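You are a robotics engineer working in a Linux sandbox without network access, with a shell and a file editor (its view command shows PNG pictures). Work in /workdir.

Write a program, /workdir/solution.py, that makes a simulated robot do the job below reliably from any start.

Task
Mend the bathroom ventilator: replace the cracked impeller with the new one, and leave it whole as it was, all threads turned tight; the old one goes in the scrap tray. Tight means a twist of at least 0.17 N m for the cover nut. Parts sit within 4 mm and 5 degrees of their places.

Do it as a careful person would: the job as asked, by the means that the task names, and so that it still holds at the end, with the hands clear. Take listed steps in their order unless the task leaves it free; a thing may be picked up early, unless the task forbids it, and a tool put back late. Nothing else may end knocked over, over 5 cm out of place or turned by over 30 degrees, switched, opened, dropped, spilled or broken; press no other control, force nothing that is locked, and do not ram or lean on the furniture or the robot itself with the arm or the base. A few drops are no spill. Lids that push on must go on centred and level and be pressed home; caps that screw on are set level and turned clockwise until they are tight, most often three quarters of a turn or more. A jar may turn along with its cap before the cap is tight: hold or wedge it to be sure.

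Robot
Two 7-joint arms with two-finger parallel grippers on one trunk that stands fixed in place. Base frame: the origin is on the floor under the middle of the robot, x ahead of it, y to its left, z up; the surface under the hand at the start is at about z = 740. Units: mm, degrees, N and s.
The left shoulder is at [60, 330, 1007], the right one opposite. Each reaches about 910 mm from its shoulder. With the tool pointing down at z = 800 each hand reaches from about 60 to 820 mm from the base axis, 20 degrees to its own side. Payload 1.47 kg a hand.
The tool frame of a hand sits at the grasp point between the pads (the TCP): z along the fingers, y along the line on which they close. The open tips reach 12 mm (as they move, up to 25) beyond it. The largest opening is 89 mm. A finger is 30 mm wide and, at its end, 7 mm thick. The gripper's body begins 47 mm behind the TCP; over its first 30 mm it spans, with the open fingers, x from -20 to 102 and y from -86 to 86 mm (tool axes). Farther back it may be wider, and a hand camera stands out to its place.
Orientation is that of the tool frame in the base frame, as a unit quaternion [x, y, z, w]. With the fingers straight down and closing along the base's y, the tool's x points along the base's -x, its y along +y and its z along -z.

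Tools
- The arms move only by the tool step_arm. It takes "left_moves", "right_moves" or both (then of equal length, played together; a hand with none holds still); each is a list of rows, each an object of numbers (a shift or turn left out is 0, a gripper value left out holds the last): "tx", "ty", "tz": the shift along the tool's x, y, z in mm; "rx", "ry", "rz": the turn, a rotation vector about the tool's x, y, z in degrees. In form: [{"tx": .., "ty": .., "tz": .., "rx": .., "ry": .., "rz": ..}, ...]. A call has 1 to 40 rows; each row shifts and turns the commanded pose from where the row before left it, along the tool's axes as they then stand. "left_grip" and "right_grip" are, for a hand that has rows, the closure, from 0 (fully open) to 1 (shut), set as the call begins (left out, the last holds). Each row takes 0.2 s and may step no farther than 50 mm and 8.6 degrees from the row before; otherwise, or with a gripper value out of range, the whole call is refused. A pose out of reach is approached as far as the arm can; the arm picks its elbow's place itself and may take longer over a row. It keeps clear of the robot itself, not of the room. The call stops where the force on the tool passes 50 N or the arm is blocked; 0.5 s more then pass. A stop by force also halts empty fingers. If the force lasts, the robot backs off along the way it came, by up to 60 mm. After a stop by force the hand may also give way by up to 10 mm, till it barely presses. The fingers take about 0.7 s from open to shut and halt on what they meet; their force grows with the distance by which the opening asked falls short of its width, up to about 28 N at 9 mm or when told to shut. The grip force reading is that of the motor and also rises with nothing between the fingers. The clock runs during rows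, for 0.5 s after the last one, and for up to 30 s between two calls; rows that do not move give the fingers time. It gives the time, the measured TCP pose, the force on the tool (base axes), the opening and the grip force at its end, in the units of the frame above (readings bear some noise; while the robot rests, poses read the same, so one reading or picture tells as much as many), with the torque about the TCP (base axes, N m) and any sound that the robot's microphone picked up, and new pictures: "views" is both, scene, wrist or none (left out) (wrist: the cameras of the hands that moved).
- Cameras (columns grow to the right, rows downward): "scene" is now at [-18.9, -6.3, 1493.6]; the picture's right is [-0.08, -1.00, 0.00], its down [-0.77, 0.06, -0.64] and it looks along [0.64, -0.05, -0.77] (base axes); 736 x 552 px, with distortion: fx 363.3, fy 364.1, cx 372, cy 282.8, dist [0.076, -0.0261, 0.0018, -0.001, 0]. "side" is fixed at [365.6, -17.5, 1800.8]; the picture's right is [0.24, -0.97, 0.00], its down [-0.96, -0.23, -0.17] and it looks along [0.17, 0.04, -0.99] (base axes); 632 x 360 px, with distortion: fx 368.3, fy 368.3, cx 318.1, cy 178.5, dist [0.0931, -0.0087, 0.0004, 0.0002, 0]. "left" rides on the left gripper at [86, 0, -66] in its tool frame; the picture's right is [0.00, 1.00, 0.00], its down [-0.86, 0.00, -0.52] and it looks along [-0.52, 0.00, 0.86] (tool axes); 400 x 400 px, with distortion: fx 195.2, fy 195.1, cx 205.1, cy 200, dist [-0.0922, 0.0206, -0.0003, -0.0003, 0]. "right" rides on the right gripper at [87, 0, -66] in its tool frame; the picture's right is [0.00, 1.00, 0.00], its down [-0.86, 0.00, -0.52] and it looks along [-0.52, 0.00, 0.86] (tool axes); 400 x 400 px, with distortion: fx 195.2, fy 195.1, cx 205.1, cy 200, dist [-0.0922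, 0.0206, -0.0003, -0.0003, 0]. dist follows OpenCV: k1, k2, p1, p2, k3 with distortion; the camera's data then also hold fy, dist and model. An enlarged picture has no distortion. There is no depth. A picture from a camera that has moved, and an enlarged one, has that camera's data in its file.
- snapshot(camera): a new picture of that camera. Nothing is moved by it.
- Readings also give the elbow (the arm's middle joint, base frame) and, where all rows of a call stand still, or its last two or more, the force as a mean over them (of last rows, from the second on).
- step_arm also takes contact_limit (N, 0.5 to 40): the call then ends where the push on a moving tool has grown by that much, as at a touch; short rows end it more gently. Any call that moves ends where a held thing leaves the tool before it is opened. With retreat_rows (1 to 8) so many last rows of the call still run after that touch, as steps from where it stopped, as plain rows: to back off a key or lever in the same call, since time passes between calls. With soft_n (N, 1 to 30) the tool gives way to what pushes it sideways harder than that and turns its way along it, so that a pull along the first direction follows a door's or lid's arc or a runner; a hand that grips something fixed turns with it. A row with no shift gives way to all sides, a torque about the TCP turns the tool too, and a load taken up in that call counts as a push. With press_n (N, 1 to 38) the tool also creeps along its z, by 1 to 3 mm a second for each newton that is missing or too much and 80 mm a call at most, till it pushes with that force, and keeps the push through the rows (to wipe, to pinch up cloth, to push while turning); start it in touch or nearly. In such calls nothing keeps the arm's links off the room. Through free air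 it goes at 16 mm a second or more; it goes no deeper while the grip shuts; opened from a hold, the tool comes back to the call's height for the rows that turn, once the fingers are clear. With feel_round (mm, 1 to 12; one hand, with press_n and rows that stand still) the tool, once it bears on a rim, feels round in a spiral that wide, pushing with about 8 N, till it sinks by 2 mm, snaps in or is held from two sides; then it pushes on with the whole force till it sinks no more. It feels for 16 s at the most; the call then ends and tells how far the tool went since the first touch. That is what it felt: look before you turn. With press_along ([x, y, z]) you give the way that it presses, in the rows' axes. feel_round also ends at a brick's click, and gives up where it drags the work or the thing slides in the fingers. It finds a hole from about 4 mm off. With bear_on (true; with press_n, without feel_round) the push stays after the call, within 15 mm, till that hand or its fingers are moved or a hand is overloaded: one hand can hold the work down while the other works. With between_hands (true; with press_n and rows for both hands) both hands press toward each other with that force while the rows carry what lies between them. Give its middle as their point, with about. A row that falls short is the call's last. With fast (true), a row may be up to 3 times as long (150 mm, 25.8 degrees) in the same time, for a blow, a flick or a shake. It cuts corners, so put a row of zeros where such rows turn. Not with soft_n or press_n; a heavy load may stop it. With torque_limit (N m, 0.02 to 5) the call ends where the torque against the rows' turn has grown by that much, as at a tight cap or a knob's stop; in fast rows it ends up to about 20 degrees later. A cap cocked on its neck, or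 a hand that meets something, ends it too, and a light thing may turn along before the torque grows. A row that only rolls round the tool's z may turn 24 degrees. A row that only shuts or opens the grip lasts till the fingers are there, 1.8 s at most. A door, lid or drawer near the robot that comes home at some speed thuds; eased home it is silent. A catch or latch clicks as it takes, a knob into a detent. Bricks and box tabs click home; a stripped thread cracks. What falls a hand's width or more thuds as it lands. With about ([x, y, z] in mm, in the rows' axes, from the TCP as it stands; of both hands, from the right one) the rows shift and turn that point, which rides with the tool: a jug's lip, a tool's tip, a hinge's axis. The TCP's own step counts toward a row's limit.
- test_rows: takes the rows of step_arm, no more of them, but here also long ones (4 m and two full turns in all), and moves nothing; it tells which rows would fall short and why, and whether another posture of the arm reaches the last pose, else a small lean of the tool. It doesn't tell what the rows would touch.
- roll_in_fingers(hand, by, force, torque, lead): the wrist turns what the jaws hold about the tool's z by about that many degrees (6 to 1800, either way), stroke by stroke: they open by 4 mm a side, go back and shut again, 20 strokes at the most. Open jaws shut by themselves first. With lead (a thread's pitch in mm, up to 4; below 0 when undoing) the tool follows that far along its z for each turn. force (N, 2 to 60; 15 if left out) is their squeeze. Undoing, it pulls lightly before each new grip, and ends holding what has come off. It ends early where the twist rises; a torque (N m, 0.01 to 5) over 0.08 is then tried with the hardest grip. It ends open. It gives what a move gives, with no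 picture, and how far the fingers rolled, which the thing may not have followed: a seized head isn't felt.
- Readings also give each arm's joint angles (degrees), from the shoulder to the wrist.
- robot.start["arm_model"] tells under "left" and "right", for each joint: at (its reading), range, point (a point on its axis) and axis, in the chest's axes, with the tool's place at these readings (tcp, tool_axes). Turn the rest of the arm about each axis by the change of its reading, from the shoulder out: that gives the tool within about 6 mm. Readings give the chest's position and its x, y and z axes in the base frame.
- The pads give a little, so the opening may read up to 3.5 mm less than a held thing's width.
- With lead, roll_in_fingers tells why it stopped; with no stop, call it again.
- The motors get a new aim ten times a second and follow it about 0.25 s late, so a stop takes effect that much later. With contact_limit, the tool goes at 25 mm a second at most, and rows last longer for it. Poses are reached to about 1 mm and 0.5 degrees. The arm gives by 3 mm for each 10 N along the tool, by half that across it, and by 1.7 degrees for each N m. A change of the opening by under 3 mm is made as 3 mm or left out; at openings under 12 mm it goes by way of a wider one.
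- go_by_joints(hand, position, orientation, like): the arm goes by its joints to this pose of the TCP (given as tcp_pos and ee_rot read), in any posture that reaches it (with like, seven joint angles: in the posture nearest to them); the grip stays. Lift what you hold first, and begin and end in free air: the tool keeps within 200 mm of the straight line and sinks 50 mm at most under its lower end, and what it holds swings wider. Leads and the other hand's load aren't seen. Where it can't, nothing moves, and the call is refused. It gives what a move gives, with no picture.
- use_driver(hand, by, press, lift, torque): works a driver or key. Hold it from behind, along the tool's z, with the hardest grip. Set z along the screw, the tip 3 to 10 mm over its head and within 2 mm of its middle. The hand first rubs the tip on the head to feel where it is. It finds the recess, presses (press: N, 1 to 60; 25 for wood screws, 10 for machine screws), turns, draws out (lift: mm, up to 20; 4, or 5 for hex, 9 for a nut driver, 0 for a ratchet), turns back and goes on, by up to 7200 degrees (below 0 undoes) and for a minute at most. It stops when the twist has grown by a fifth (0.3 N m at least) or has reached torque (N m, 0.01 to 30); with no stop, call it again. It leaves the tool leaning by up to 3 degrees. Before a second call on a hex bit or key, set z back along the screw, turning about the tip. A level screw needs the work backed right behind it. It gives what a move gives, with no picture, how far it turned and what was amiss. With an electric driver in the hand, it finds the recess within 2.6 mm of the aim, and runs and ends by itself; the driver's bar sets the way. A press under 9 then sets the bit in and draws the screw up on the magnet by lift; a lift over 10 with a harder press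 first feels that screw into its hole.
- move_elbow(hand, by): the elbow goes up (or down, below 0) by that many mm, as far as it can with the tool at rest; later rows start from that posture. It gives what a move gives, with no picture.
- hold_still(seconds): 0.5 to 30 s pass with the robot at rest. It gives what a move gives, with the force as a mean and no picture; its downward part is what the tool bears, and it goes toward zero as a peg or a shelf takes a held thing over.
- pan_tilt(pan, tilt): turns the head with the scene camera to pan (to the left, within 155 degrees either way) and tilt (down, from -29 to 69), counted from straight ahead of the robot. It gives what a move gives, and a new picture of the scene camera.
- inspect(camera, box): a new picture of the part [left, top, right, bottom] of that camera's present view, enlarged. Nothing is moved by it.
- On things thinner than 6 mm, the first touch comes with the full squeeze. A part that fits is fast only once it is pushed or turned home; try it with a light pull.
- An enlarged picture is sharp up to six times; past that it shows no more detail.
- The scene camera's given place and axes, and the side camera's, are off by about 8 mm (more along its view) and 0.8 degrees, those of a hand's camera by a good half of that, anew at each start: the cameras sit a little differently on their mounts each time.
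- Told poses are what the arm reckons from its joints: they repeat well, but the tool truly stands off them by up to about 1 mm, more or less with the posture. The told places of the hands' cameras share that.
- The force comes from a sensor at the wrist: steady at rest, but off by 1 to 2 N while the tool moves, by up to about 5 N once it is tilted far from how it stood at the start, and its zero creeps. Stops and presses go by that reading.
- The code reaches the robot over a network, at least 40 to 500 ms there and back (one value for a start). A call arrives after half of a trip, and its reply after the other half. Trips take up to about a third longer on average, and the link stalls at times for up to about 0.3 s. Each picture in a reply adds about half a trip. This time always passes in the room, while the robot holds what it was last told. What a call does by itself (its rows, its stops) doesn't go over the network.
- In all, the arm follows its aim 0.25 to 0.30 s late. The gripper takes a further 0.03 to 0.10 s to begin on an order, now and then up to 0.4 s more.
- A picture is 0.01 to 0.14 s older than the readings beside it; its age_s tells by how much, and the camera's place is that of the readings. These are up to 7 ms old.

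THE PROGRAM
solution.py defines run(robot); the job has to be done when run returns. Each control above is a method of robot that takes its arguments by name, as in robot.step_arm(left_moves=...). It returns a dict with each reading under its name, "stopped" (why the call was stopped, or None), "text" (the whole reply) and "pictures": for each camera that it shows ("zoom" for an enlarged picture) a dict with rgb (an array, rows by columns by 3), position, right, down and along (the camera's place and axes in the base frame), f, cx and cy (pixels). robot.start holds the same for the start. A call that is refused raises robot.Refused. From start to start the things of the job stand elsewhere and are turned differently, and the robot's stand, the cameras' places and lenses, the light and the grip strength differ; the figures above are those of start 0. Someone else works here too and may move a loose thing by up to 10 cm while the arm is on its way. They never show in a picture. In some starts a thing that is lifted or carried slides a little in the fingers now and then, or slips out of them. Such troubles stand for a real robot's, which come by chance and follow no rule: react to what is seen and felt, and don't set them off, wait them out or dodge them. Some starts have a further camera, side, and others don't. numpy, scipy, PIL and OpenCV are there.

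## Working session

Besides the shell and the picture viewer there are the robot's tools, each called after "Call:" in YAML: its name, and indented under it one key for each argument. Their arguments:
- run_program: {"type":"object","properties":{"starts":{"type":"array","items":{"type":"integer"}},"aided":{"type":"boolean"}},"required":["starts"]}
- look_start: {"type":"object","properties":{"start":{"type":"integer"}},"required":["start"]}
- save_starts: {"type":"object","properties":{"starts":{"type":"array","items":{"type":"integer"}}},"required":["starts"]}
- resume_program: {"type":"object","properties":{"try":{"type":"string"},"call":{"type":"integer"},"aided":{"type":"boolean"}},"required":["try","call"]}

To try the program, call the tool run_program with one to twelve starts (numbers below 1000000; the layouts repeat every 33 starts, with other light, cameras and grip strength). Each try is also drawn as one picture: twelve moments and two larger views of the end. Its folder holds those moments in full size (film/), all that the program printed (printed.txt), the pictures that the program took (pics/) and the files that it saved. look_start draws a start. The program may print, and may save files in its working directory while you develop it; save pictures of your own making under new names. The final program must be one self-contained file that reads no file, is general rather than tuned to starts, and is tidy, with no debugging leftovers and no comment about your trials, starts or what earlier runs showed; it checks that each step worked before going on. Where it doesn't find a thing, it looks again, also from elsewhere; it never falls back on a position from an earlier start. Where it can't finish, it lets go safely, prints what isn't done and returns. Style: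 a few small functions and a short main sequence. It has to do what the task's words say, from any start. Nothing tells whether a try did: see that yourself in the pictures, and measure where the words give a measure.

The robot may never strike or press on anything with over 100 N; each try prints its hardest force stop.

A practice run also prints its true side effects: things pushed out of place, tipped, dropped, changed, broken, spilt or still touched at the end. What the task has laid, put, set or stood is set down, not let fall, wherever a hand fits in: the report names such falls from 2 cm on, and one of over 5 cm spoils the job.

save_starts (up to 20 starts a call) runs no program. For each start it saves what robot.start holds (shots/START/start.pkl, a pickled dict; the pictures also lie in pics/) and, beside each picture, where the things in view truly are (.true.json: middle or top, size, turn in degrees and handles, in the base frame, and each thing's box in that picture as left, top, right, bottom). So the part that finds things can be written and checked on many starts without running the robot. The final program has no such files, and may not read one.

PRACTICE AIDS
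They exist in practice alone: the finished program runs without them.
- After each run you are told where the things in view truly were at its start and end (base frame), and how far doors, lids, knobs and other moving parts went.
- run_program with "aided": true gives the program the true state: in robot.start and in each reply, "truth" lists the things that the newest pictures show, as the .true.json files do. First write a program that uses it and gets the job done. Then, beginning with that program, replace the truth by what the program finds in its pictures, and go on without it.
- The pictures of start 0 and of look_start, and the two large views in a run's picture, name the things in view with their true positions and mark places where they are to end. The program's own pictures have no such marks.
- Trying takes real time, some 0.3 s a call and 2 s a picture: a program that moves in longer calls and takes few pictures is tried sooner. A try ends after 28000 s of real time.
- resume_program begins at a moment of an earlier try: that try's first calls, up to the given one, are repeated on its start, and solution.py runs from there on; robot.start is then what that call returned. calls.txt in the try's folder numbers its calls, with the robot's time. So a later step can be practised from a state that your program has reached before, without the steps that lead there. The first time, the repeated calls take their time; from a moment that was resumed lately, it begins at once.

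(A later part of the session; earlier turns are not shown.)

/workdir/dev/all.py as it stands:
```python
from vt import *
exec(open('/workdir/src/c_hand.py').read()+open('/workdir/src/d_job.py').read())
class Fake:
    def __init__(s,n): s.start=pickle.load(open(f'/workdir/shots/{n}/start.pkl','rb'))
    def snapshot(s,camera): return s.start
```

View /workdir/pics/s2.png

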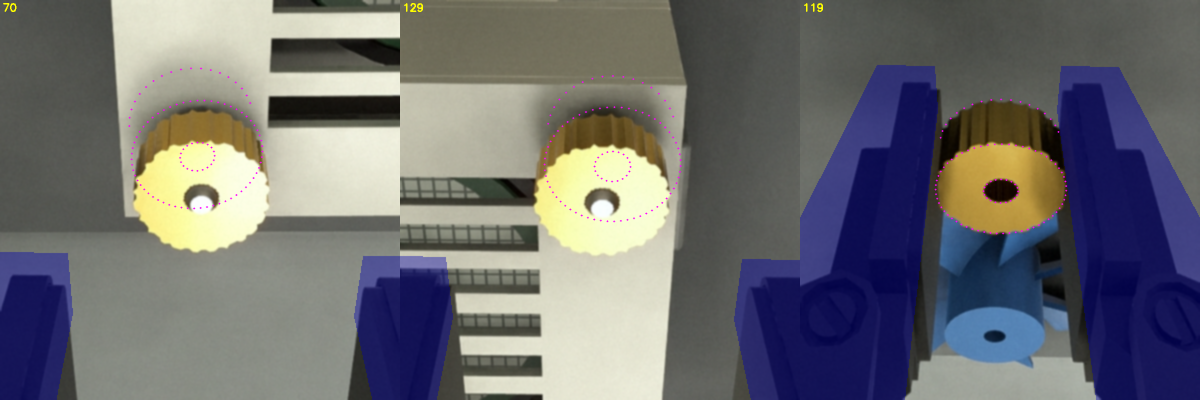

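```bash
cd /workdir && ls && wc -l src/*.py && cat src/a_geometry.py src/b_vision.py
```

```text
__pycache__
dev
pics
runs
shots
solution.py
src
start0
  124 src/a_geometry.py
  148 src/b_vision.py
  142 src/c_hand.py
  401 src/d_job.py
  815 total
"""Replaces the cracked impeller of a bathroom ventilator.

The left hand does the work and finds each part by fitting its outline to pictures
of the hand's camera. The right hand holds the housing down while the cap is pulled.
A pose is [x, y, z, turn, lean, cant] in mm and degrees: of a part's foot, or of the
fingertips, with x towards the hand's camera and z up the fingers.
"""
from dataclasses import dataclass, replace

import cv2
import numpy as np
from numpy.linalg import inv, norm
from scipy.optimize import least_squares
from scipy.spatial.transform import Rotation

UP, TURN, LEAN = np.eye(6)[2:5]
TABLE, BOARD = 740, 749


class Trouble(Exception):
    """A step did not work."""


# ---------------------------------------------------------------- geometry

def wrap(angle, period=360):
    return (angle + period / 2) % period - period / 2


def frame(x=0, y=0, z=0, turn=0, lean=0, cant=0):
    matrix = np.eye(4)
    matrix[:3, :3] = Rotation.from_euler("ZYX", [turn, -lean, cant], degrees=True).as_matrix()
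    matrix[:3, 3] = x, y, z
    return matrix


def pose_of(matrix):
    turn, pitch, cant = Rotation.from_matrix(matrix[:3, :3]).as_euler("ZYX", degrees=True)
    return np.array([*matrix[:3, 3], turn, -pitch, cant])


def upright(x, y, z, turn=0):
    return np.array([x, y, z, turn, 0, 0], float)


def apply(matrix, points):
    return points @ matrix[:3, :3].T + matrix[:3, 3]


def bearing(start, end):
    return np.degrees(np.arctan2(end[1] - start[1], end[0] - start[0]))


def grid(*axes):
    return np.stack(np.meshgrid(*axes), -1).reshape(-1, len(axes)).astype(float)


# ---------------------------------------------------------------- parts

NEAR, FAR = 1, -1


def circle(radius, z, half=0, count=40):
    """Edge points: place, direction, and the half (as seen from the camera) that shows."""
    angle = np.arange(count) * 2 * np.pi / count
    cos, sin, one = np.cos(angle), np.sin(angle), np.ones(count)
    return np.c_[radius * cos, radius * sin, z * one, -sin, cos, 0 * one, half * one]


def lines(xs, ys, z, direction):
    points = grid(xs, ys, [z])
    return np.c_[points, np.tile([*direction, 0, 0], (len(points), 1))]


def square(half, z):
    along = np.linspace(8 - half, half - 8, 22)
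    return np.r_[lines(along, [-half, half], z, (1, 0)), lines([-half, half], along, z, (0, 1))]


@dataclass(eq=False)
class Part:
    name: str
    radius: float
    height: float
    edges: np.ndarray
    face: np.ndarray          # points that show the part's colour
    colour: tuple             # hue, its spread, least and most saturation, least and most value
    width: float = 0          # between the fingers
    grip: tuple = (0, 0, 0)   # where the fingertips go
    seat: tuple = (0, 0, 0)   # its pose in the housing
    proud: float = 0          # how far above its seat it stands when merely set on
    period: int = 0           # the turn after which it looks the same; 0 if it is round
    pose: np.ndarray = None


BRASS, RED = (44, 16, 0.3, 1, 0.1, 1), (2, 14, 0.3, 1, 0.06, 1)
GREEN, BLUE = (135, 40, 0.2, 1, 0.08, 1), (216, 18, 0.2, 1, 0.08, 1)
WHITE, GREY, BLACK = (0, 180, 0, 0.27, 0.4, 1), (0, 180, 0, 0.35, 0.1, 1), (0, 180, 0, 0.4, 0, 0.5)

NUT = Part("cover nut", 12.5, 16,
           np.r_[circle(12.1, 16, count=61), circle(3.2, 16, count=20), circle(12.1, 4.3, NEAR)],
           circle(8, 16), BRASS, 24.5, (0, 0, 2.5), proud=6)
COVER = Part("cover", 75, 54,
             np.r_[square(75, 38), circle(17, 38, NEAR),
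                   lines(range(-40, 41, 8), [-53.2, -21.8, 21.8, 53.2], 38, (1, 0)),
                   lines([-46, 46], np.linspace(-50, 50, 9), 38, (0, 1))],
             square(62, 38), WHITE, 34, (0, 0, 40), (0, 0, 60, -90), period=180)
FILTER = Part("dust filter", 51, 20,
              np.r_[circle(50.8, 6.5, FAR), circle(45.1, 6.5), circle(10, 20, FAR),
                    circle(10, 6.5, NEAR)],
              circle(48, 6.5), GREEN, 20, (0, 0, 8.5), (0, 0, 70, -90))
RING = Part("inlet ring", 56, 18,
            np.r_[circle(56, 18), circle(52, 18, FAR), circle(41, 14), circle(41, 0, FAR),
                  circle(56, 0, NEAR)],
            circle(46, 14), BLACK, 17.5, (0, -47.2, 6), (0, 0, 56, -90))
CAP = Part("spinner cap", 11, 17.5, np.r_[circle(8.2, 17.5), circle(11, 14), circle(11, 0, NEAR)],
           circle(5, 17.5), RED, 22, (0, 0, 3), (0, 0, 48, 45), proud=2)
NEW = Part("new impeller", 45, 26, np.r_[circle(15, 26, count=60), circle(3.4, 26, count=20)],
           np.r_[circle(10, 26), circle(28, 7)], BLUE, 30, (0, 0, 15), (0, 0, 22, 45))
OLD = replace(NEW, name="cracked impeller", colour=GREY)
HOUSING = Part("housing", 75, 60, square(75, 60), square(66, 60), WHITE, period=90)
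TRAY = Part("scrap tray", 65, 26, square(64.3, 26), square(58, 26), RED, period=90)


# ---------------------------------------------------------------- vision

class View:
    """A picture with its camera's true place and a mask of what the hand hides."""

    def __init__(self, picture, mount, hidden=()):
        self.told = np.eye(4)
        self.told[:3] = np.transpose([picture[k] for k in ("right", "down", "along", "position")])
        self.place = self.told @ frame(*mount)
        self.focus, self.centre = picture["f"], np.array([picture["cx"], picture["cy"]])
        self.distortion = picture.get("dist", np.zeros(5))
        self.rgb = cv2.GaussianBlur(np.float32(picture["rgb"]), (0, 0), 0.8)
        self.hsv = cv2.cvtColor(self.rgb / 255, cv2.COLOR_RGB2HSV)
        dy, dx = np.gradient(np.log(self.rgb + 25), axis=(0, 1))
        self.slopes = np.dstack([(a * b).mean(2) for a, b in ((dx, dx), (dx, dy), (dy, dy))])
        self.clear = np.ones(self.rgb.shape[:2], np.uint8)
        for corners in hidden:
            cv2.fillConvexPoly(self.clear, cv2.convexHull(np.int32(self.project(corners))), 0)

    def project(self, points):
        local = apply(inv(self.place), points)
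        x, y = np.moveaxis(local[..., :2] / np.maximum(local[..., 2:], 1), -1, 0)
        k1, k2, p1, p2, k3 = self.distortion
        r = np.minimum(x * x + y * y, 4)
        k = 1 + r * (k1 + r * (k2 + r * k3)) + 2 * (p1 * y + p2 * x)
        return np.stack([x * k + p2 * r, y * k + p1 * r], -1) * self.focus + self.centre

    def pixel_size(self, pose):
        return apply(inv(self.place), pose[:3])[2] / self.focus

    def outline(self, part, pose):
        """The part's edge points that face the camera, with their normals in the picture."""
        eye = apply(inv(frame(*pose)), self.place[:3, 3])
        points, along, half = part.edges[:, :3], part.edges[:, 3:6], part.edges[:, 6]
        shows = half * ((eye - points) * points)[:, :2].sum(1) >= 0
        here, ahead = (self.project(apply(frame(*pose), p[shows])) for p in (points, points + along))
        normals = (ahead - here)[:, ::-1] * [1, -1]
        return points[shows], normals / (norm(normals, axis=1, keepdims=True) + 1e-9)


def sample(image, pixels):
    """The image's values at an array of pixel places; 0 outside of it."""
    flat = np.float32(pixels).reshape(-1, 2)
    block = np.resize(flat, (len(flat) // 1024 + 1, 1024, 2))
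    values = cv2.remap(image, block, None, cv2.INTER_LINEAR).reshape(-1, *image.shape[2:])
    return values[:len(flat)].reshape(pixels.shape[:-1] + image.shape[2:])


def mean_where_clear(view, pixels, values):
    clear = sample(view.clear, pixels)
    return (values * clear).sum(-1) / np.maximum(clear.sum(-1), 0.45 * clear.shape[-1])


def colour_match(view, part, pose, shifts):
    """For each shift of the pose, the share of the part's face that has its colour."""
    pixels = view.project(apply(frame(*pose), part.face[::3, :3]) + shifts[:, None])
    hue, saturation, value = np.moveaxis(sample(view.hsv, pixels.round()), -1, 0)
    wanted, spread, pale, deep, dark, bright = part.colour
    return mean_where_clear(view, pixels, (abs(wrap(hue - wanted)) <= spread)
                            & (pale <= saturation) & (saturation <= deep)
                            & (dark <= value) & (value <= bright + 0.01))


def edge_match(view, part, pose, shifts):
    """For each shift of the pose, how well edges run along the outline: 0 by chance, 1 at best."""
    points, normals = view.outline(part, pose)
    pixels = view.project(apply(frame(*pose), points) + shifts[:, None])
    xx, xy, yy = np.moveaxis(sample(view.slopes, pixels), -1, 0)
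    nx, ny = normals.T
    along = ((xx - yy) * (nx * nx - ny * ny) + 4 * xy * nx * ny) / (xx + yy + 0.018 ** 2)
    return mean_where_clear(view, pixels, along)


def match(view, part, pose):
    here = np.zeros((1, 3))
    colour = colour_match(view, part, pose, here)[0]
    return edge_match(view, part, pose, here)[0] * min(colour / 0.6, 1)


def edge_misfit(view, part, pose, reach):
    """Finds the edges within reach (pixels) of the outline; gives pose -> their distances from it."""
    points, normals = view.outline(part, pose)
    steps = np.linspace(-reach, reach, 41)
    across = view.project(apply(frame(*pose), points))[:, None] + normals[:, None] * steps[:, None]
    half = 0.75 * normals[:, None]
    contrast = norm(sample(view.rgb, across + half) - sample(view.rgb, across - half), axis=2)
    best = contrast.argmax(1)
    peak = np.maximum(contrast - 0.8 * contrast.max(1, keepdims=True), 1e-6)
    peak *= abs(steps - steps[best, None]) < 1.5
    found = (across * peak[..., None]).sum(1) / peak.sum(1, keepdims=True)
    good = (best % 40 > 0) & (contrast.max(1) > 5)
    good &= sample(view.clear, across + half).all(1) & sample(view.clear, across - half).all(1)
    points, found, normals = points[good], found[good], normals[good]
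    return lambda trial: ((view.project(apply(frame(*trial), points)) - found) * normals).sum(1)


def refine(view, part, pose, level=False):
    """Fits the pose to the edges; if level, its height and tilt are kept."""
    slack = np.array([30, 30, 5, 30 if part.period else 0.01, 8, 8], float)
    if level:
        slack[[2, 4, 5]] = 0.001
    start = pose
    for reach in (5, 4, 3, 2):
        misfit = edge_misfit(view, part, pose, reach)
        pose = start + least_squares(lambda d: np.r_[misfit(start + d), d / slack], pose - start,
                                     loss="cauchy", f_scale=reach / 5).x
    return pose


def detect(view, part, guess, span=12, swing=6):
    """The part's best pose within span (mm) and swing (degrees) of the guess, and its match."""
    extent = part.edges[:, 0].max()
    step = min(2.5 * max(view.pixel_size(guess), 0.1), extent / 5, 4)
    offsets = np.arange(-span, span + step, step)
    shifts = grid(offsets, offsets, [0])
    colour = colour_match(view, part, guess, shifts)
    shifts, colour = shifts[colour > 0.5], colour[colour > 0.5]
    if not len(shifts):
        return guess, 0
    turns = np.arange(-swing, swing, np.degrees(step / extent)) if part.period else [0]
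    scores = np.array([edge_match(view, part, guess + turn * TURN, shifts) for turn in turns]) * colour
    turn, shift = np.unravel_index(scores.argmax(), scores.shape)
    level = refine(view, part, guess + upright(*shifts[shift], turns[turn]), level=True)
    free = refine(view, part, refine(view, part, level))
    change = abs(free - level)
    plainly_off = change[2] > 3 or change[4:].max() > 50 / extent
    gain = match(view, part, free) - match(view, part, level)
    pose = free if change[2] < 25 and gain > (0 if plainly_off else 0.05) else level
    return pose, match(view, part, pose)


def calibrate(views, cover):
    """How the camera sits on its mount, and the cover's pose, from several views of the cover."""
    level = views[0][1]
    misfits = [edge_misfit(view, cover, pose, 2) for view, pose in views]

    def residuals(unknown):
        for view, _ in views:
            view.place = view.told @ frame(*unknown[:6])
        pose = upright(unknown[6], unknown[7], BOARD + cover.seat[2], unknown[8])
        return np.concatenate([misfit(pose) for misfit in misfits] + [unknown[3:6]])

    fit = least_squares(residuals, np.r_[np.zeros(6), level[[0, 1, 3]]], loss="soft_l1", f_scale=0.3)
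    if np.median(abs(fit.fun)) > 0.7:
        raise Trouble("the views of the cover do not agree")
    return fit.x[:6], upright(*fit.x[6:8], BOARD + cover.seat[2], fit.x[8])
```

```bash
cd /workdir && cat src/c_hand.py
```

```text
# ---------------------------------------------------------------- hands

TCP = frame(z=24, cant=180)
FULL_WIDTH = 88.8
CLEAR = BOARD + 135      # carrying height, over the studs
REACH = 700              # from the shoulder to the wrist, seen from above
WRIST = 247              # from the wrist to the fingertips
HOME, RIGHT_HOME = upright(420, 220, 1050, -160), upright(330, -280, 1000, 135)


class Hand:
    """One arm. Its poses are those of the part that it holds or is about to grasp."""

    def __init__(self, robot, side):
        self.robot, self.side, self.reply = robot, side, robot.start
        self.sign = 1 if side == "left" else -1
        self.shoulder = np.array([60, 330 * self.sign])
        self.mount = np.zeros(6)
        self.part = None
        self.heard = ""
        self.set_hold(np.eye(4))

    def read(self, name):
        return np.array(self.reply[f"{self.side}_{name}"])

    def tips(self):
        tool = frame(*self.read("tcp_pos"))
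        tool[:3, :3] = Rotation.from_quat(self.read("ee_rot")).as_matrix()
        return tool @ inv(TCP)

    def pose(self):
        pose = pose_of(self.tips() @ inv(self.hold))
        wrist = self.heading(pose) + self.sign * self.read("joint angles")[6]
        pose[3] = wrist + wrap(pose[3] - wrist)
        return pose

    def set_hold(self, hold):
        """Sets the fingertips' frame within the frame of the part."""
        self.hold = hold
        self.aim = self.pose()

    def heading(self, pose):
        return bearing(self.shoulder, pose)

    def overreach(self, pose):
        return norm(pose[:2] - self.shoulder) - REACH

    def rows(self, start, goal, step, turn_step):
        """The rows of step_arm that lead straight from one pose to another."""
        change = goal - start
        on_axis = np.allclose((frame(0, 0, 0, *start[3:]) @ self.hold)[:2, 2:], 0)
        if not (on_axis and np.allclose(change[[0, 1, 4, 5]], 0)):
            turn_step = min(turn_step, 8.5)
        count = int(max(norm(change[:3]) / step, abs(change[3:]).sum() / turn_step)) + 1
        tools = [frame(*pose) @ self.hold @ TCP for pose in np.linspace(start, goal, count + 1)]
        for before, after in zip(tools, tools[1:]):
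            row = inv(before) @ after
            values = np.r_[row[:3, 3], Rotation.from_matrix(row[:3, :3]).as_rotvec(degrees=True)]
            yield dict(zip(("tx", "ty", "tz", "rx", "ry", "rz"), values.round(5).tolist()))

    def move(self, *goals, step=36, turn_step=23.9, width=None, loaded=False, **options):
        """Goes through the goals; tells if it was stopped. Under load it goes on from its last aim."""
        if width is not None:
            options[f"{self.side}_grip"] = 1 - width / FULL_WIDTH
        path = [self.aim if loaded else self.pose(), *goals]
        rows = [row for a, b in zip(path, goals) for row in self.rows(a, b, step, turn_step)]
        for first in range(0, len(rows), 40):
            self.reply = self.robot.step_arm(**{f"{self.side}_moves": rows[first:first + 40]}, **options)
            self.heard += "".join(line for line in self.reply["text"].splitlines() if "heard" in line)
            if self.reply["stopped"]:
                break
        self.aim = self.pose() if self.reply["stopped"] else goals[-1]
        if self.part and not self.grips(self.part):
            part, self.part = self.part, None
            part.pose = upright(*self.aim[:2], BOARD, self.aim[3])
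            raise Trouble(f"the {part.name} slipped out of the fingers")
        return bool(self.reply["stopped"])

    def grips(self, part):
        return abs(self.read("gripper_width") - part.width) < 5

    def travel(self, goal, width=None):
        """Goes to the goal through free air."""
        goal, heading = np.array(goal), self.heading(goal)
        goal[3] = heading + wrap(goal[3] - heading)
        path = [goal]
        if norm((goal - self.aim)[[0, 1, 3, 4]]) > 15:
            path = [p + (CLEAR - p[2]) * UP for p in (self.aim, goal) if p[2] < CLEAR - 2] + path
        self.move(*path, width=width)
        if abs(self.pose() - goal).max() > 3 and not self.reply["stopped"]:
            self.move(goal)
        if abs(self.pose() - goal).max() > 4:
            raise Trouble(f"the {self.side} hand did not get to {goal[:3].round()}")

    def square_up(self):
        """Goes home and brings the elbow over the line from the shoulder to the hand."""
        self.travel(HOME)
        like = [-self.heading(HOME), -20, 0, 120, 0, 85, HOME[3] - self.heading(HOME)]
        self.reply = self.robot.go_by_joints(hand=self.side, position=self.read("tcp_pos").tolist(),
                                             orientation=self.read("ee_rot").tolist(), like=like)

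    def lower(self, goal, force=4):
        """Goes down to the goal gently; tells if it touched something."""
        return self.move(self.aim, goal, step=3.5, contact_limit=force)

    def release(self, rise):
        width, self.part = min(self.read("gripper_width") + 16, FULL_WIDTH), None
        self.move(self.aim, width=float(width), loaded=True)
        self.move(self.aim + 8 * UP, self.aim + rise * UP, loaded=True)

    def hidden(self, rear=-16):
        """Corners of the fingers (from x = rear on), their links and the palm."""
        half = self.read("gripper_width") / 2
        tip = 12.5 * ((half - 7) / 37.5) ** 2
        finger = np.r_[grid([rear, 17], [half, half + 11], [tip - 2]),
                       grid([rear, 18], [half, half + 18], [tip + 45])]
        link = np.r_[finger[-4:], grid([rear, 15], [half, half + 35], [70])]
        shapes = [finger, link, finger * [1, -1, 1], link * [1, -1, 1], grid([-20, 41], [-55, 55], [76])]
        return [apply(self.tips(), shape) for shape in shapes]

    def look(self, ignore=()):
        picture = self.robot.snapshot(camera=self.side)["pictures"][self.side]
        held = [hull(self.part, self.pose())] if self.part else []
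        return View(picture, self.mount, [*self.hidden(), *held, *ignore])

    def look_closely(self, part, pose):
        """An enlarged view of the part's expected place."""
        camera = View(self.robot.start["pictures"][self.side], self.mount)
        camera.place = self.tips() @ inv(Hand(self.robot, self.side).tips()) @ camera.place
        half = min((1.2 * part.edges[:, 0].max() + 25) / camera.pixel_size(pose), 200)
        middle = np.clip(camera.project(pose[:3] + [0, 0, part.height]), half, 400 - half)
        box = np.r_[middle - half, middle + half].round().astype(int).tolist()
        picture = self.robot.inspect(camera=self.side, box=box)["pictures"]["zoom"]
        return View(picture, self.mount, self.hidden(rear=6))


def hull(part, pose):
    outline = square if part.period else circle
    size = part.radius + 2
    return apply(frame(*pose), np.r_[outline(size, 0), outline(size, part.face[0, 2])][:, :3])
```

```bash
cd /workdir && cat src/d_job.py
```

```text
# ---------------------------------------------------------------- the job

FOUND = 0.5              # the least match of a part that counts as seen
PLACED = 4               # mm and degrees within which the ventilator counts as in place
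STROKE = 310             # degrees of the wrist; the thread rises by 1 mm a turn
SNUG, TIGHT = 0.15, (0.2, 0.25, 0.3, 0.36)   # N m
LOOKOUTS = [(560, 120), (440, 240), (520, -30), (560, 380)]


class Job:
    def __init__(self, robot):
        self.hand, self.helper = Hand(robot, "left"), Hand(robot, "right")
        self.nuts = [replace(NUT, name="near cover nut", seat=(-59, 59, 98, 0)),
                     replace(NUT, name="far cover nut", seat=(59, -59, 98, 0))]
        self.cover, self.filter, self.ring, self.cap, self.old, self.new, self.housing, self.tray = (
            replace(part) for part in (COVER, FILTER, RING, CAP, OLD, NEW, HOUSING, TRAY))
        self.fitted = {*self.nuts, self.cover, self.filter, self.ring, self.cap, self.old}
        self.home = self.berth = None   # where the housing belongs, and where it is worked on

    def seat_of(self, part):
        return pose_of(frame(*self.housing.pose) @ frame(*part.seat))

    def is_seated(self, part):
        offset = part.pose - self.seat_of(part) - part.proud * UP
        return norm(offset[:3]) < (4.5 if part.proud else 3) and norm(offset[4:]) < 4

    # ------------------------------------------------------------ finding

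    def guesses(self, part):
        """Where the part may be: where it last was, then wherever it shows from some lookout."""
        last, lookouts = part.pose, [(*place, 1060) for place in LOOKOUTS]
        turn = (*part.seat, 0)[3] if last is None else last[3]
        levels = [BOARD + part.seat[2]] if part in self.fitted else [BOARD, TABLE]
        if last is not None:
            yield last
            lookouts.insert(0, (*np.clip(last[:2], (380, -30), (620, 420)), 980))
        twins = [hull(nut, nut.pose) for nut in self.nuts if part in self.nuts and nut is not part]
        for place in lookouts:
            self.hand.travel(upright(*place, self.hand.heading(place) - 150))
            for span in (400, 150):
                view, (x, y) = self.hand.look(twins), self.hand.aim[:2]
                seen = [detect(view, part, upright(x, y, z, turn), span, part.period / 2) for z in levels]
                pose, score = max(seen, key=lambda result: result[1])
                if score < 0.7 * FOUND:
                    break
                yield upright(*pose[:2], min(levels, key=lambda z: abs(z - pose[2])), pose[3])
        raise Trouble(f"the {part.name} is not to be seen")

    def sight(self, part, turn, back=55):
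        """Measures a large part's pose from beside it, whatever the hand holds."""
        for guess in self.guesses(part):
            self.hand.travel(pose_of(frame(*guess[:2], CLEAR + 15, turn) @ frame(-back)))
            pose, score = detect(self.hand.look(), part, guess, 25)
            if score > FOUND:
                part.pose = pose
                return

    def sight_ventilator(self, turn):
        if self.cover in self.fitted:
            self.sight(self.cover, turn)
            self.follow_cover()
        else:
            self.sight(self.housing, turn, 160 if self.hand.part is self.cover else 55)

    def follow_cover(self):
        self.housing.pose = pose_of(frame(*self.cover.pose) @ inv(frame(*self.cover.seat)))

    def survey(self):
        """Finds the ventilator, and learns from views round it how the camera is mounted."""
        hand, views = self.hand, []
        self.helper.travel(RIGHT_HOME, width=0)
        hand.square_up()
        self.sight(self.cover, -135)
        for turn, side, back, z in ((-135, 0, 0, 30), (-60, 50, 50, 15), (30, -50, 50, 50), (110, 0, 0, 15)):
            hand.travel(pose_of(frame(*self.cover.pose[:2], CLEAR + z, turn) @ frame(-back, side)))
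            view = hand.look()
            pose, score = detect(view, self.cover, self.cover.pose, 25)
            if score > FOUND:
                views.append((view, refine(view, self.cover, pose)))
        if len(views) < 3:
            raise Trouble("the cover does not show from all sides")
        hand.mount, self.cover.pose = calibrate(views, self.cover)
        self.follow_cover()
        self.home = self.berth = self.housing.pose
        for part in self.fitted:
            part.pose = self.seat_of(part)

    def facing(self, part, pose):
        """A pose of the part that looks the same but is turned to suit the arm."""
        heading, turn = self.hand.heading(pose), pose[3]
        if part not in self.fitted and self.hand.overreach(pose) > 0:
            turn = heading
        elif part not in self.fitted and 20 < abs(pose - self.housing.pose)[:2].max() < 180:
            turn = bearing(self.housing.pose, pose)
        change = heading + np.clip(wrap(turn - heading), -155, 155) - pose[3]
        if part.period:
            change -= wrap(change, part.period)
        return pose_of(frame(*pose) @ frame(turn=change))

    def locate(self, part, goal=None):
        """Measures the part's pose from close above, with the hand ready to bring it to the goal."""
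        hand = self.hand
        for guess in self.guesses(part):
            beyond = max(hand.overreach(pose) for pose in (guess, goal) if pose is not None)
            lean = np.arcsin(np.clip((beyond + 10) / WRIST, 0.375, 0.55)) if beyond > 0 else 0
            hand.set_hold(frame(*part.grip) @ frame(z=12 * np.tan(lean), lean=np.degrees(lean)))
            guess = self.facing(part, guess)
            hand.travel(guess + 50 * UP, width=part.width + 16)
            if self.measure(part, guess):
                return

    def measure(self, part, guess):
        pose, score = detect(self.hand.look_closely(part, guess), part, guess, 18)
        if score > FOUND:
            part.pose = pose
        return score > FOUND

    def free_place(self, part):
        """A place near the ventilator where the picture shows bare, flat ground all round."""
        x, y = self.berth[:2]
        lookout = x - 210, y + 150
        self.hand.travel(upright(*lookout, 1090, self.hand.heading(lookout) - 155))
        view = self.hand.look()
        xs, ys = np.arange(-400, 140, 2), np.arange(-160, 520, 2)
        offsets = grid(xs, ys)
        pixels = view.project(grid(x + xs, y + ys, [BOARD]))
        slopes = sample(view.slopes, pixels)
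        bare = (slopes[:, 0] + slopes[:, 2] < 0.03 ** 2) & (sample(view.clear, pixels) > 0)
        bare = np.pad(np.uint8(bare).reshape(len(ys), len(xs)), 1)
        room = 2 * cv2.distanceTransform(bare, cv2.DIST_C, 3)[1:-1, 1:-1].ravel()
        spare = room - max(part.radius + 14, 38, 32 - part.grip[1])
        places = offsets + (x, y)
        usable = (spare > -10) & (abs(offsets).max(1) > 185) & (places[:, 0] > 330)
        usable &= norm(places - self.hand.shoulder, axis=1) < REACH - 30
        if not usable.any():
            raise Trouble(f"there is no room for the {part.name}")
        best = np.where(usable, norm(offsets, axis=1) + np.maximum(2 * spare, -200 * spare), np.inf).argmin()
        return upright(*places[best], BOARD, part.seat[3])

    # ------------------------------------------------------------ handling

    def straddle(self, part):
        """Brings the open fingers down round the part."""
        self.hand.travel(part.pose + (part.height - part.grip[2] + 6) * UP)
        if self.hand.lower(np.r_[part.pose[:3], self.hand.aim[3:]]) and self.hand.aim[2] > part.pose[2] + 3:
            self.hand.move(self.hand.aim + 30 * UP)
            raise Trouble(f"the fingers met something at the {part.name}")

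    def grasp(self, part):
        self.straddle(part)
        self.hand.move(self.hand.aim, width=0)
        if not self.hand.grips(part):
            self.hand.release(40)
            raise Trouble(f"the fingers missed the {part.name}")

    def lift(self, part):
        """Lifts the gripped part without force, up to carrying height."""
        hand = self.hand
        hand.part = part
        if hand.move(hand.aim + 25 * UP, step=5, contact_limit=7, loaded=True):
            hand.lower(hand.aim - 25 * UP, 8)
            hand.release(40)
            raise Trouble(f"the {part.name} is stuck")
        self.fitted.discard(part)
        hand.move(hand.aim + max(CLEAR - hand.aim[2], 0) * UP)

    def check_hold(self, part):
        """Looks at how the part sits in the fingers, and keeps the part at the hand's aim."""
        hand, aim = self.hand, self.hand.aim
        if self.measure(part, hand.pose()):
            hand.set_hold(inv(frame(*part.pose)) @ hand.tips())
        hand.move(aim)

    def set_down(self, part, place):
        hand = self.hand
        hand.travel(place + 35 * UP)
        self.check_hold(part)
        if not hand.lower(hand.aim - 55 * UP, 3) or hand.aim[2] > place[2] + 6:
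            hand.move(hand.aim + 60 * UP)
            raise Trouble(f"the {part.name} found no flat ground")
        part.pose = hand.pose()
        hand.release(50)

    def feel_into(self, part, seat):
        """Lowers the part into its seat; while it stands on a rim, tries spots on a spiral."""
        hand = self.hand
        for count in range(16):
            offset = count ** 0.5 * np.array([1.3 * np.cos(2.4 * count), 0.9 * np.sin(2.4 * count)])
            spot = pose_of(frame(*seat) @ frame(*offset))
            over = [hand.aim + 3 * UP, spot + (hand.aim[2] + 3 - spot[2]) * UP] if count else []
            hand.move(hand.aim, *over, spot - 4 * UP, step=2.5, contact_limit=5, loaded=count > 0)
            if hand.aim[2] < seat[2] + part.proud + 2.5:
                return
        hand.move(seat + 45 * UP, step=10)
        raise Trouble(f"the {part.name} did not go into its seat")

    def slide(self, goal):
        """Slides the closed ventilator along the board by the cover's knob."""
        hand, cover = self.hand, self.cover
        for _ in range(3):
            self.sight_ventilator(-90)
            if norm((self.housing.pose - goal)[[0, 1, 3]]) < PLACED:
                return
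            self.locate(cover)
            self.grasp(cover)
            end = pose_of(frame(*goal) @ frame(*cover.seat))
            hand.move(end, step=4, turn_step=1, contact_limit=15, loaded=True)
            cover.pose = hand.pose()
            hand.release(40)
        raise Trouble("the ventilator does not slide to its place")

    # ------------------------------------------------------------ nuts

    def strokes(self, nut, way):
        """Grips the nut anew and yields the end of the stroke; way is 1 to undo, -1 to do up."""
        hand, bottom = self.hand, BOARD + nut.seat[2]
        self.sight_ventilator(0)
        nut.pose = upright(*self.seat_of(nut)[:2], nut.pose[2])
        self.locate(nut)
        self.straddle(nut)
        turn = hand.heading(nut.pose) - way * STROKE / 2
        for _ in range(nut.proud + (4 if way > 0 else 12)):
            first = upright(*nut.pose[:3], turn)
            hand.move(upright(*first[:3], hand.aim[3]), first, width=nut.width + 12, loaded=True)
            hand.move(first, width=0)
            if not hand.grips(nut):
                break
            nut.pose[2] = np.clip(nut.pose[2] + way * STROKE / 360, bottom, bottom + nut.proud)
            yield upright(*nut.pose[:3], turn + way * STROKE)
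        hand.release(40)
        raise Trouble(f"the {nut.name} does not follow its thread")

    def unscrew(self, nut):
        """Turns the nut till a light pull lifts it."""
        hand = self.hand
        for end in self.strokes(nut, 1):
            hand.move(end, loaded=True)
            if end[2] >= BOARD + nut.seat[2] + nut.proud:
                hand.move(end + 6 * UP, step=1.2, contact_limit=4, loaded=True)
                if hand.aim[2] > end[2] + 3:
                    return

    def tighten(self, nut):
        """Runs the nut down till it is snug, then twists it as hard as the grip allows."""
        hand, torques = self.hand, []
        for end in self.strokes(nut, -1):
            if torques:
                if hand.move(hand.aim - 30 * TURN, turn_step=3.5, torque_limit=torques.pop(), loaded=True):
                    break
            elif hand.move(end, torque_limit=SNUG, loaded=True):
                torques = list(TIGHT)
        hand.release(50)
        if not self.measure(nut, nut.pose) or nut.pose[2] > self.seat_of(nut)[2] + 3:
            raise Trouble(f"the {nut.name} is not down on the cover")

    # ------------------------------------------------------------ cap

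    def pull_off(self, cap):
        """Pulls the gripped cap off its shaft while the other hand holds the housing down."""
        helper = self.helper
        corner = pose_of(frame(*self.housing.pose) @ frame(-44, -44, 60, 135, 0, -38))
        aside = corner + upright(-70, -70, 80)
        try:
            helper.travel(aside)
            helper.move(corner + 15 * UP)
            if not helper.lower(corner - 6 * UP):
                raise Trouble("the right hand did not reach the housing")
            down = (helper.tips() @ TCP)[:3, :3].T @ (-0.19, -0.19, -0.96)
            helper.move(*[helper.aim] * 4, press_n=30, press_along=down.tolist(), bear_on=True)
            self.hand.move(self.hand.aim + 35 * UP, step=2.5, loaded=True)
        finally:
            helper.move(helper.aim + 50 * UP, step=12, loaded=True)
            helper.move(aside, RIGHT_HOME)

    def press_home(self, cap):
        hand = self.hand
        self.locate(cap)
        hand.set_hold(frame(z=cap.height))
        hand.travel(cap.pose + 12 * UP, width=0)
        touched = hand.lower(hand.aim - 18 * UP)
        for force in (20, 28, 38):
            if touched and "snap" not in hand.heard:
                hand.move(*[hand.aim] * 3, press_n=force, loaded=True)
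        hand.move(hand.aim + 45 * UP, step=12, loaded=True)
        if "snap" not in hand.heard:
            raise Trouble("the cap did not snap home")

    # ------------------------------------------------------------ steps

    def pick_up(self, part, goal):
        if self.hand.part is part:
            return
        if part in self.fitted and part in self.nuts:
            self.unscrew(part)
        else:
            if part in self.fitted:
                self.sight_ventilator(part.seat[3])
                part.pose = self.seat_of(part)
            self.locate(part, goal)
            self.grasp(part)
            if part in self.fitted and part is self.cap:
                self.pull_off(part)
        self.lift(part)

    def get_ready(self):
        if not self.hand.part:
            self.hand.set_hold(np.eye(4))
            if abs(self.hand.read("joint angles")[2]) > 55:
                self.hand.square_up()

    def draw_near(self):
        """Brings the far nut within reach of the upright hand, moving the new impeller aside."""
        far = pose_of(frame(*self.home) @ frame(*self.nuts[1].seat))
        way = (self.hand.shoulder - far[:2]) / norm(self.hand.shoulder - far[:2])
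        self.berth = self.home + upright(*way * max(self.hand.overreach(far) + 8, 0), 0)
        if norm(self.berth - self.home) > PLACED:
            self.new.pose = next(self.guesses(self.new))
            if abs(self.new.pose - self.berth)[:2].max() < 150:
                self.take_off(self.new)
            self.slide(self.berth)

    def push_back(self):
        """Puts the ventilator back in its place, which is a new one if someone has moved it."""
        self.sight_ventilator(-90)
        moved = self.housing.pose - self.berth
        if norm(moved[:2]) > 25:
            self.home, self.berth = self.home + moved, self.housing.pose
        self.slide(self.home)

    def take_off(self, part):
        self.get_ready()
        place = self.free_place(part)
        self.pick_up(part, place)
        self.set_down(part, place)
        part.pose = upright(*part.pose[:2], BOARD if part.pose[2] > BOARD - 4.5 else TABLE, part.pose[3])

    def scrap(self, part):
        self.get_ready()
        if self.tray.pose is None:
            self.tray.pose = next(self.guesses(self.tray))
        self.pick_up(part, self.tray.pose)
        turn = self.hand.heading(self.tray.pose)
        self.sight(self.tray, turn, 90)
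        self.set_down(part, upright(*self.tray.pose[:2], BOARD + 4, turn))
        self.sight(self.tray, turn)
        if not self.measure(part, part.pose) or norm((part.pose - self.tray.pose)[:3]) > 25:
            raise Trouble(f"the {part.name} is not in the tray")

    def put_on(self, part):
        hand = self.hand
        self.get_ready()
        self.pick_up(part, self.seat_of(part))
        self.sight_ventilator(self.seat_of(part)[3])
        seat = self.seat_of(part)
        hand.travel(seat + 45 * UP)
        self.check_hold(part)
        hand.heard = ""
        self.feel_into(part, seat)
        part.pose = seat + part.proud * UP
        hand.release(50)
        if not (self.measure(part, part.pose) and self.is_seated(part)):
            raise Trouble(f"the {part.name} does not sit right")
        if part is self.cover:
            part.seat = pose_of(inv(frame(*self.housing.pose)) @ frame(*part.pose))
        self.fitted.add(part)

    def stand_clear(self):
        """Sets down what the hand still holds, and takes it away from the work."""
        hand = self.hand
        if hand.part:
            self.take_off(hand.part)
        hand.release(40)
        hand.set_hold(np.eye(4))
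        hand.travel(HOME)


def attempt(step, *parts, tries=4):
    """Runs a step until it works; tells if it did."""
    for _ in range(tries):
        try:
            step(*parts)
            return True
        except Trouble as trouble:
            print(f"{step.__name__}: {trouble}")
    return False


def run(robot):
    job = Job(robot)
    stack = [job.cover, job.filter, job.ring]
    steps = [(job.survey,), (job.draw_near,)]
    steps += [(job.take_off, part) for part in [*job.nuts, *stack, job.cap]]
    steps += [(job.scrap, job.old), (job.put_on, job.new), (job.put_on, job.cap), (job.press_home, job.cap)]
    steps += [(job.put_on, part) for part in reversed(stack)]
    steps += [(step, nut) for step in (job.put_on, job.tighten) for nut in job.nuts]
    steps += [(job.push_back,)]
    while steps and attempt(*steps[0]):
        steps.pop(0)
    attempt(job.stand_clear)
    for step, *parts in steps:
        print("not done:", step.__name__.replace("_", " "), *(part.name for part in parts))
```

```bash
cd /workdir; cat dev/debug.py; cat dev/b.sh dev/l.sh dev/ed.py dev/ov.py; ls runs
```

```text
# ---- development logging
import time as _t, pickle as _p, traceback as _tb
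_L=open('log.txt','w',buffering=1);_S={'n':0,'truth':[],'t0':_t.time(),'pic':0}
_f=lambda v,n=1:' '.join('%.*f'%(n,x) for x in np.ravel(v))
def _log(*a): print(*a,file=_L)
class _R:
    def __init__(s,r): s._r=r; s.start=r.start; s.Refused=r.Refused
    def __getattr__(s,k):
        def call(**a):
            _S['n']+=1; r=getattr(s._r,k)(**a)
            if r.get('pictures'): _S['truth']=r.get('truth',[]); _S['pic']=_S['n']; _S['k']=_S.get('k',-1)+1
            return r
        return call
_move=Hand.move
def _m(s,*g,**k):
    try: return _move(s,*g,**k)
    finally:
        r=s.reply; extra=[l[:150] for l in r['text'].split('\n') if l and not l.startswith(('left_','right_','left joints','right joints','stopped','chest','head','clock','stops so'))]
        who=[x.name for x in _tb.extract_stack()[-4:-1] if x.name not in('w','attempt')]
        _log('M',_S['n'],'%.0f'%r['clock'],s.side[0],'/'.join(who[-2:]),'@',_f(s.pose(),1),'|e',_f((s.pose()-g[-1])[:4]),'|F',_f(s.read('contact_force')),'|T',_f(s.read('wrist_torque')[2],2),'|w',s.read('gripper_width'),'|q',_f(s.read('joint angles')[:3],0),(r['stopped'] or '')[8:75],extra or '')
Hand.move=_m
_detect=detect
_N={'cover':'louvred cover','housing':'ventilator housing','near cover nut':'cover nut','far cover nut':'cover nut'}
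def detect(view,part,guess,*a,**k):
    t=_t.time();pose,score=_detect(view,part,guess,*a,**k);t=_t.time()-t
    T=[x for x in _S['truth'] if x['name']==_N.get(part.name,part.name)];tr=''
    if T:
        x=min(T,key=lambda x:norm(np.array(x['centre'])-pose[:3]));mid=apply(frame(*pose),np.array([0,0,part.height/2]))
        tr='|true '+_f(x['centre'],0)+' tilt %s yaw %s err '%(x['tilt'],x['yaw'])+_f(mid-x['centre'])
    _log('D',_S['pic'],part.name,'%.2f'%score,_f(pose),'|d',_f(pose-guess),'|free',_f(refine(view,part,pose)-pose) if score else '',tr,'%.1fs'%t)
    _p.dump((view.place,cv2.imencode('.png',view.clear)[1],part.name,guess,a,k,pose,_S['truth'],_S['k']),open('d%03d.pkl'%_S['pic'],'wb'))
    return pose,score
_cal=calibrate
def calibrate(*a):
    r=_cal(*a);_log('C',_f(r[0],2),_f(r[1],2));return r
_attempt=attempt
def attempt(step,*parts,**k):
    job=step.__self__
    _log('S',_S['n'],step.__name__,[p.name for p in parts],'real %.0f'%(_t.time()-_S['t0']))
    every=[*job.nuts,job.cover,job.filter,job.ring,job.cap,job.old,job.new,job.housing,job.tray]
    key=step.__name__+''.join(p.name for p in parts)
    if _S.get('resume'):
        st=_S['resume']
        if st['key']!=key: return True
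        _S['resume']=None;job.hand.mount=st['mount'];job.fitted=set();job.home,job.berth=st['home']
        for p in every:
            p.pose,p.seat,f=st['parts'][p.name]
            if f: job.fitted.add(p)
    if _S.get('until')==key: _S['over']=True
    if _S.get('over'): return True
    _p.dump(dict(key=key,home=(job.home,job.berth),mount=job.hand.mount,parts={p.name:(p.pose,p.seat,p in job.fitted) for p in every}),open('state%03d.pkl'%_S['n'],'wb'))
    def w(*a):
        try: step(*a)
        except Trouble as e: _log('X',_S['n'],e); raise
    w.__name__=step.__name__
    return _attempt(w,*parts,**k)
_run=run
RESUME=None;UNTIL=None
def run(robot):
    if RESUME: _S['resume']=_p.load(open(RESUME,'rb'));_S['n']=int(RESUME[-7:-4])
    _S['until']=UNTIL
    _run(_R(robot));_log('END real %.0f'%(_t.time()-_S['t0']))
#!/bin/bash
# build solution.py with logging; args: [state file to resume] [step key to stop at]
cd /workdir; cat src/*.py dev/debug.py > solution.py
[ -n "$1" ] && echo "RESUME='/workdir/$1'" >> solution.py
[ -n "$2" ] && echo "UNTIL='$2'" >> solution.py
python3 -m py_compile solution.py
#!/bin/bash
# l.sh run from to [kinds] [cols]
cd /workdir; awk -v a=$2 -v b=$3 -v k="^[${4:-MDSX}]" '$1~k && $2>=a && $2<=b' $(ls -d runs/$1* | head -1)/log.txt | sed -E 's/(^| )-?0\.0( |$)/ 0 /g; s/(^| )-?0\.0( |$)/ 0 /g; s/ tilt 0 yaw/ yaw/; s/ [0-9.]*s$//; s/in row ([0-9]+) \((left|right) hand\): the/r\1/; s/on the tool changed by as much as//' | sed -E "${Q:-s/\|q [-0-9 ]+//}" | sed -E "s,^M ([0-9]+) [0-9]+ ([lr]) [a-z_]*/,\1\2 ," | cut -c1-${5:-190}
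def sub(f,a,b,n=1):
    f='/workdir/src/'+{'a':'a_geometry','b':'b_vision','c':'c_hand','d':'d_job'}[f]+'.py' if len(f)==1 else f
    s=open(f).read(); assert s.count(a)>=1,('missing',a[:60]); assert n==0 or s.count(a)==n,('many',s.count(a),a[:60]); open(f,'w').write(s.replace(a,b))
# ov.py run call call ... : overlays of logged detections
from all import *
PARTS={p.name:p for p in (NUT,COVER,FILTER,RING,CAP,NEW,OLD,HOUSING,TRAY)}
def case(run,n):
    d=sorted(glob.glob(f'/workdir/runs/{run}*'))[0]
    place,clear,name,guess,a,k,pose,truth,idx=pickle.load(open(f'{d}/d{int(n):03d}.pkl','rb'))
    v=View(pic(sorted([f for f in glob.glob(f'{d}/pics/*.png') if '/000_' not in f],key=lambda f:int(f.split('/')[-1].split('_')[0]))[idx]),np.zeros(6));v.place=place;v.clear=cv2.imdecode(clear,0)
    return v,PARTS[name.replace('near ','').replace('far ','')],guess,a,k,pose,truth
if __name__=='__main__':
    ims=[]
    for n in sys.argv[2:]:
        v,part,guess,a,k,pose,truth=case(sys.argv[1],n);ims.append(draw(v,part,pose,n))
    sheet(ims,min(len(ims),4),400)
002_start0
003_start0
004_start0
005_start0
006_start0
006_start13
007_start0
008_start0
009_start0
010_start0
011_start0
012_start0
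013_start0
014_start0
015_start14
016_start14
017_start14
018_start13
018_start5
019_start1
019_start16
019_start9
020_start1
```

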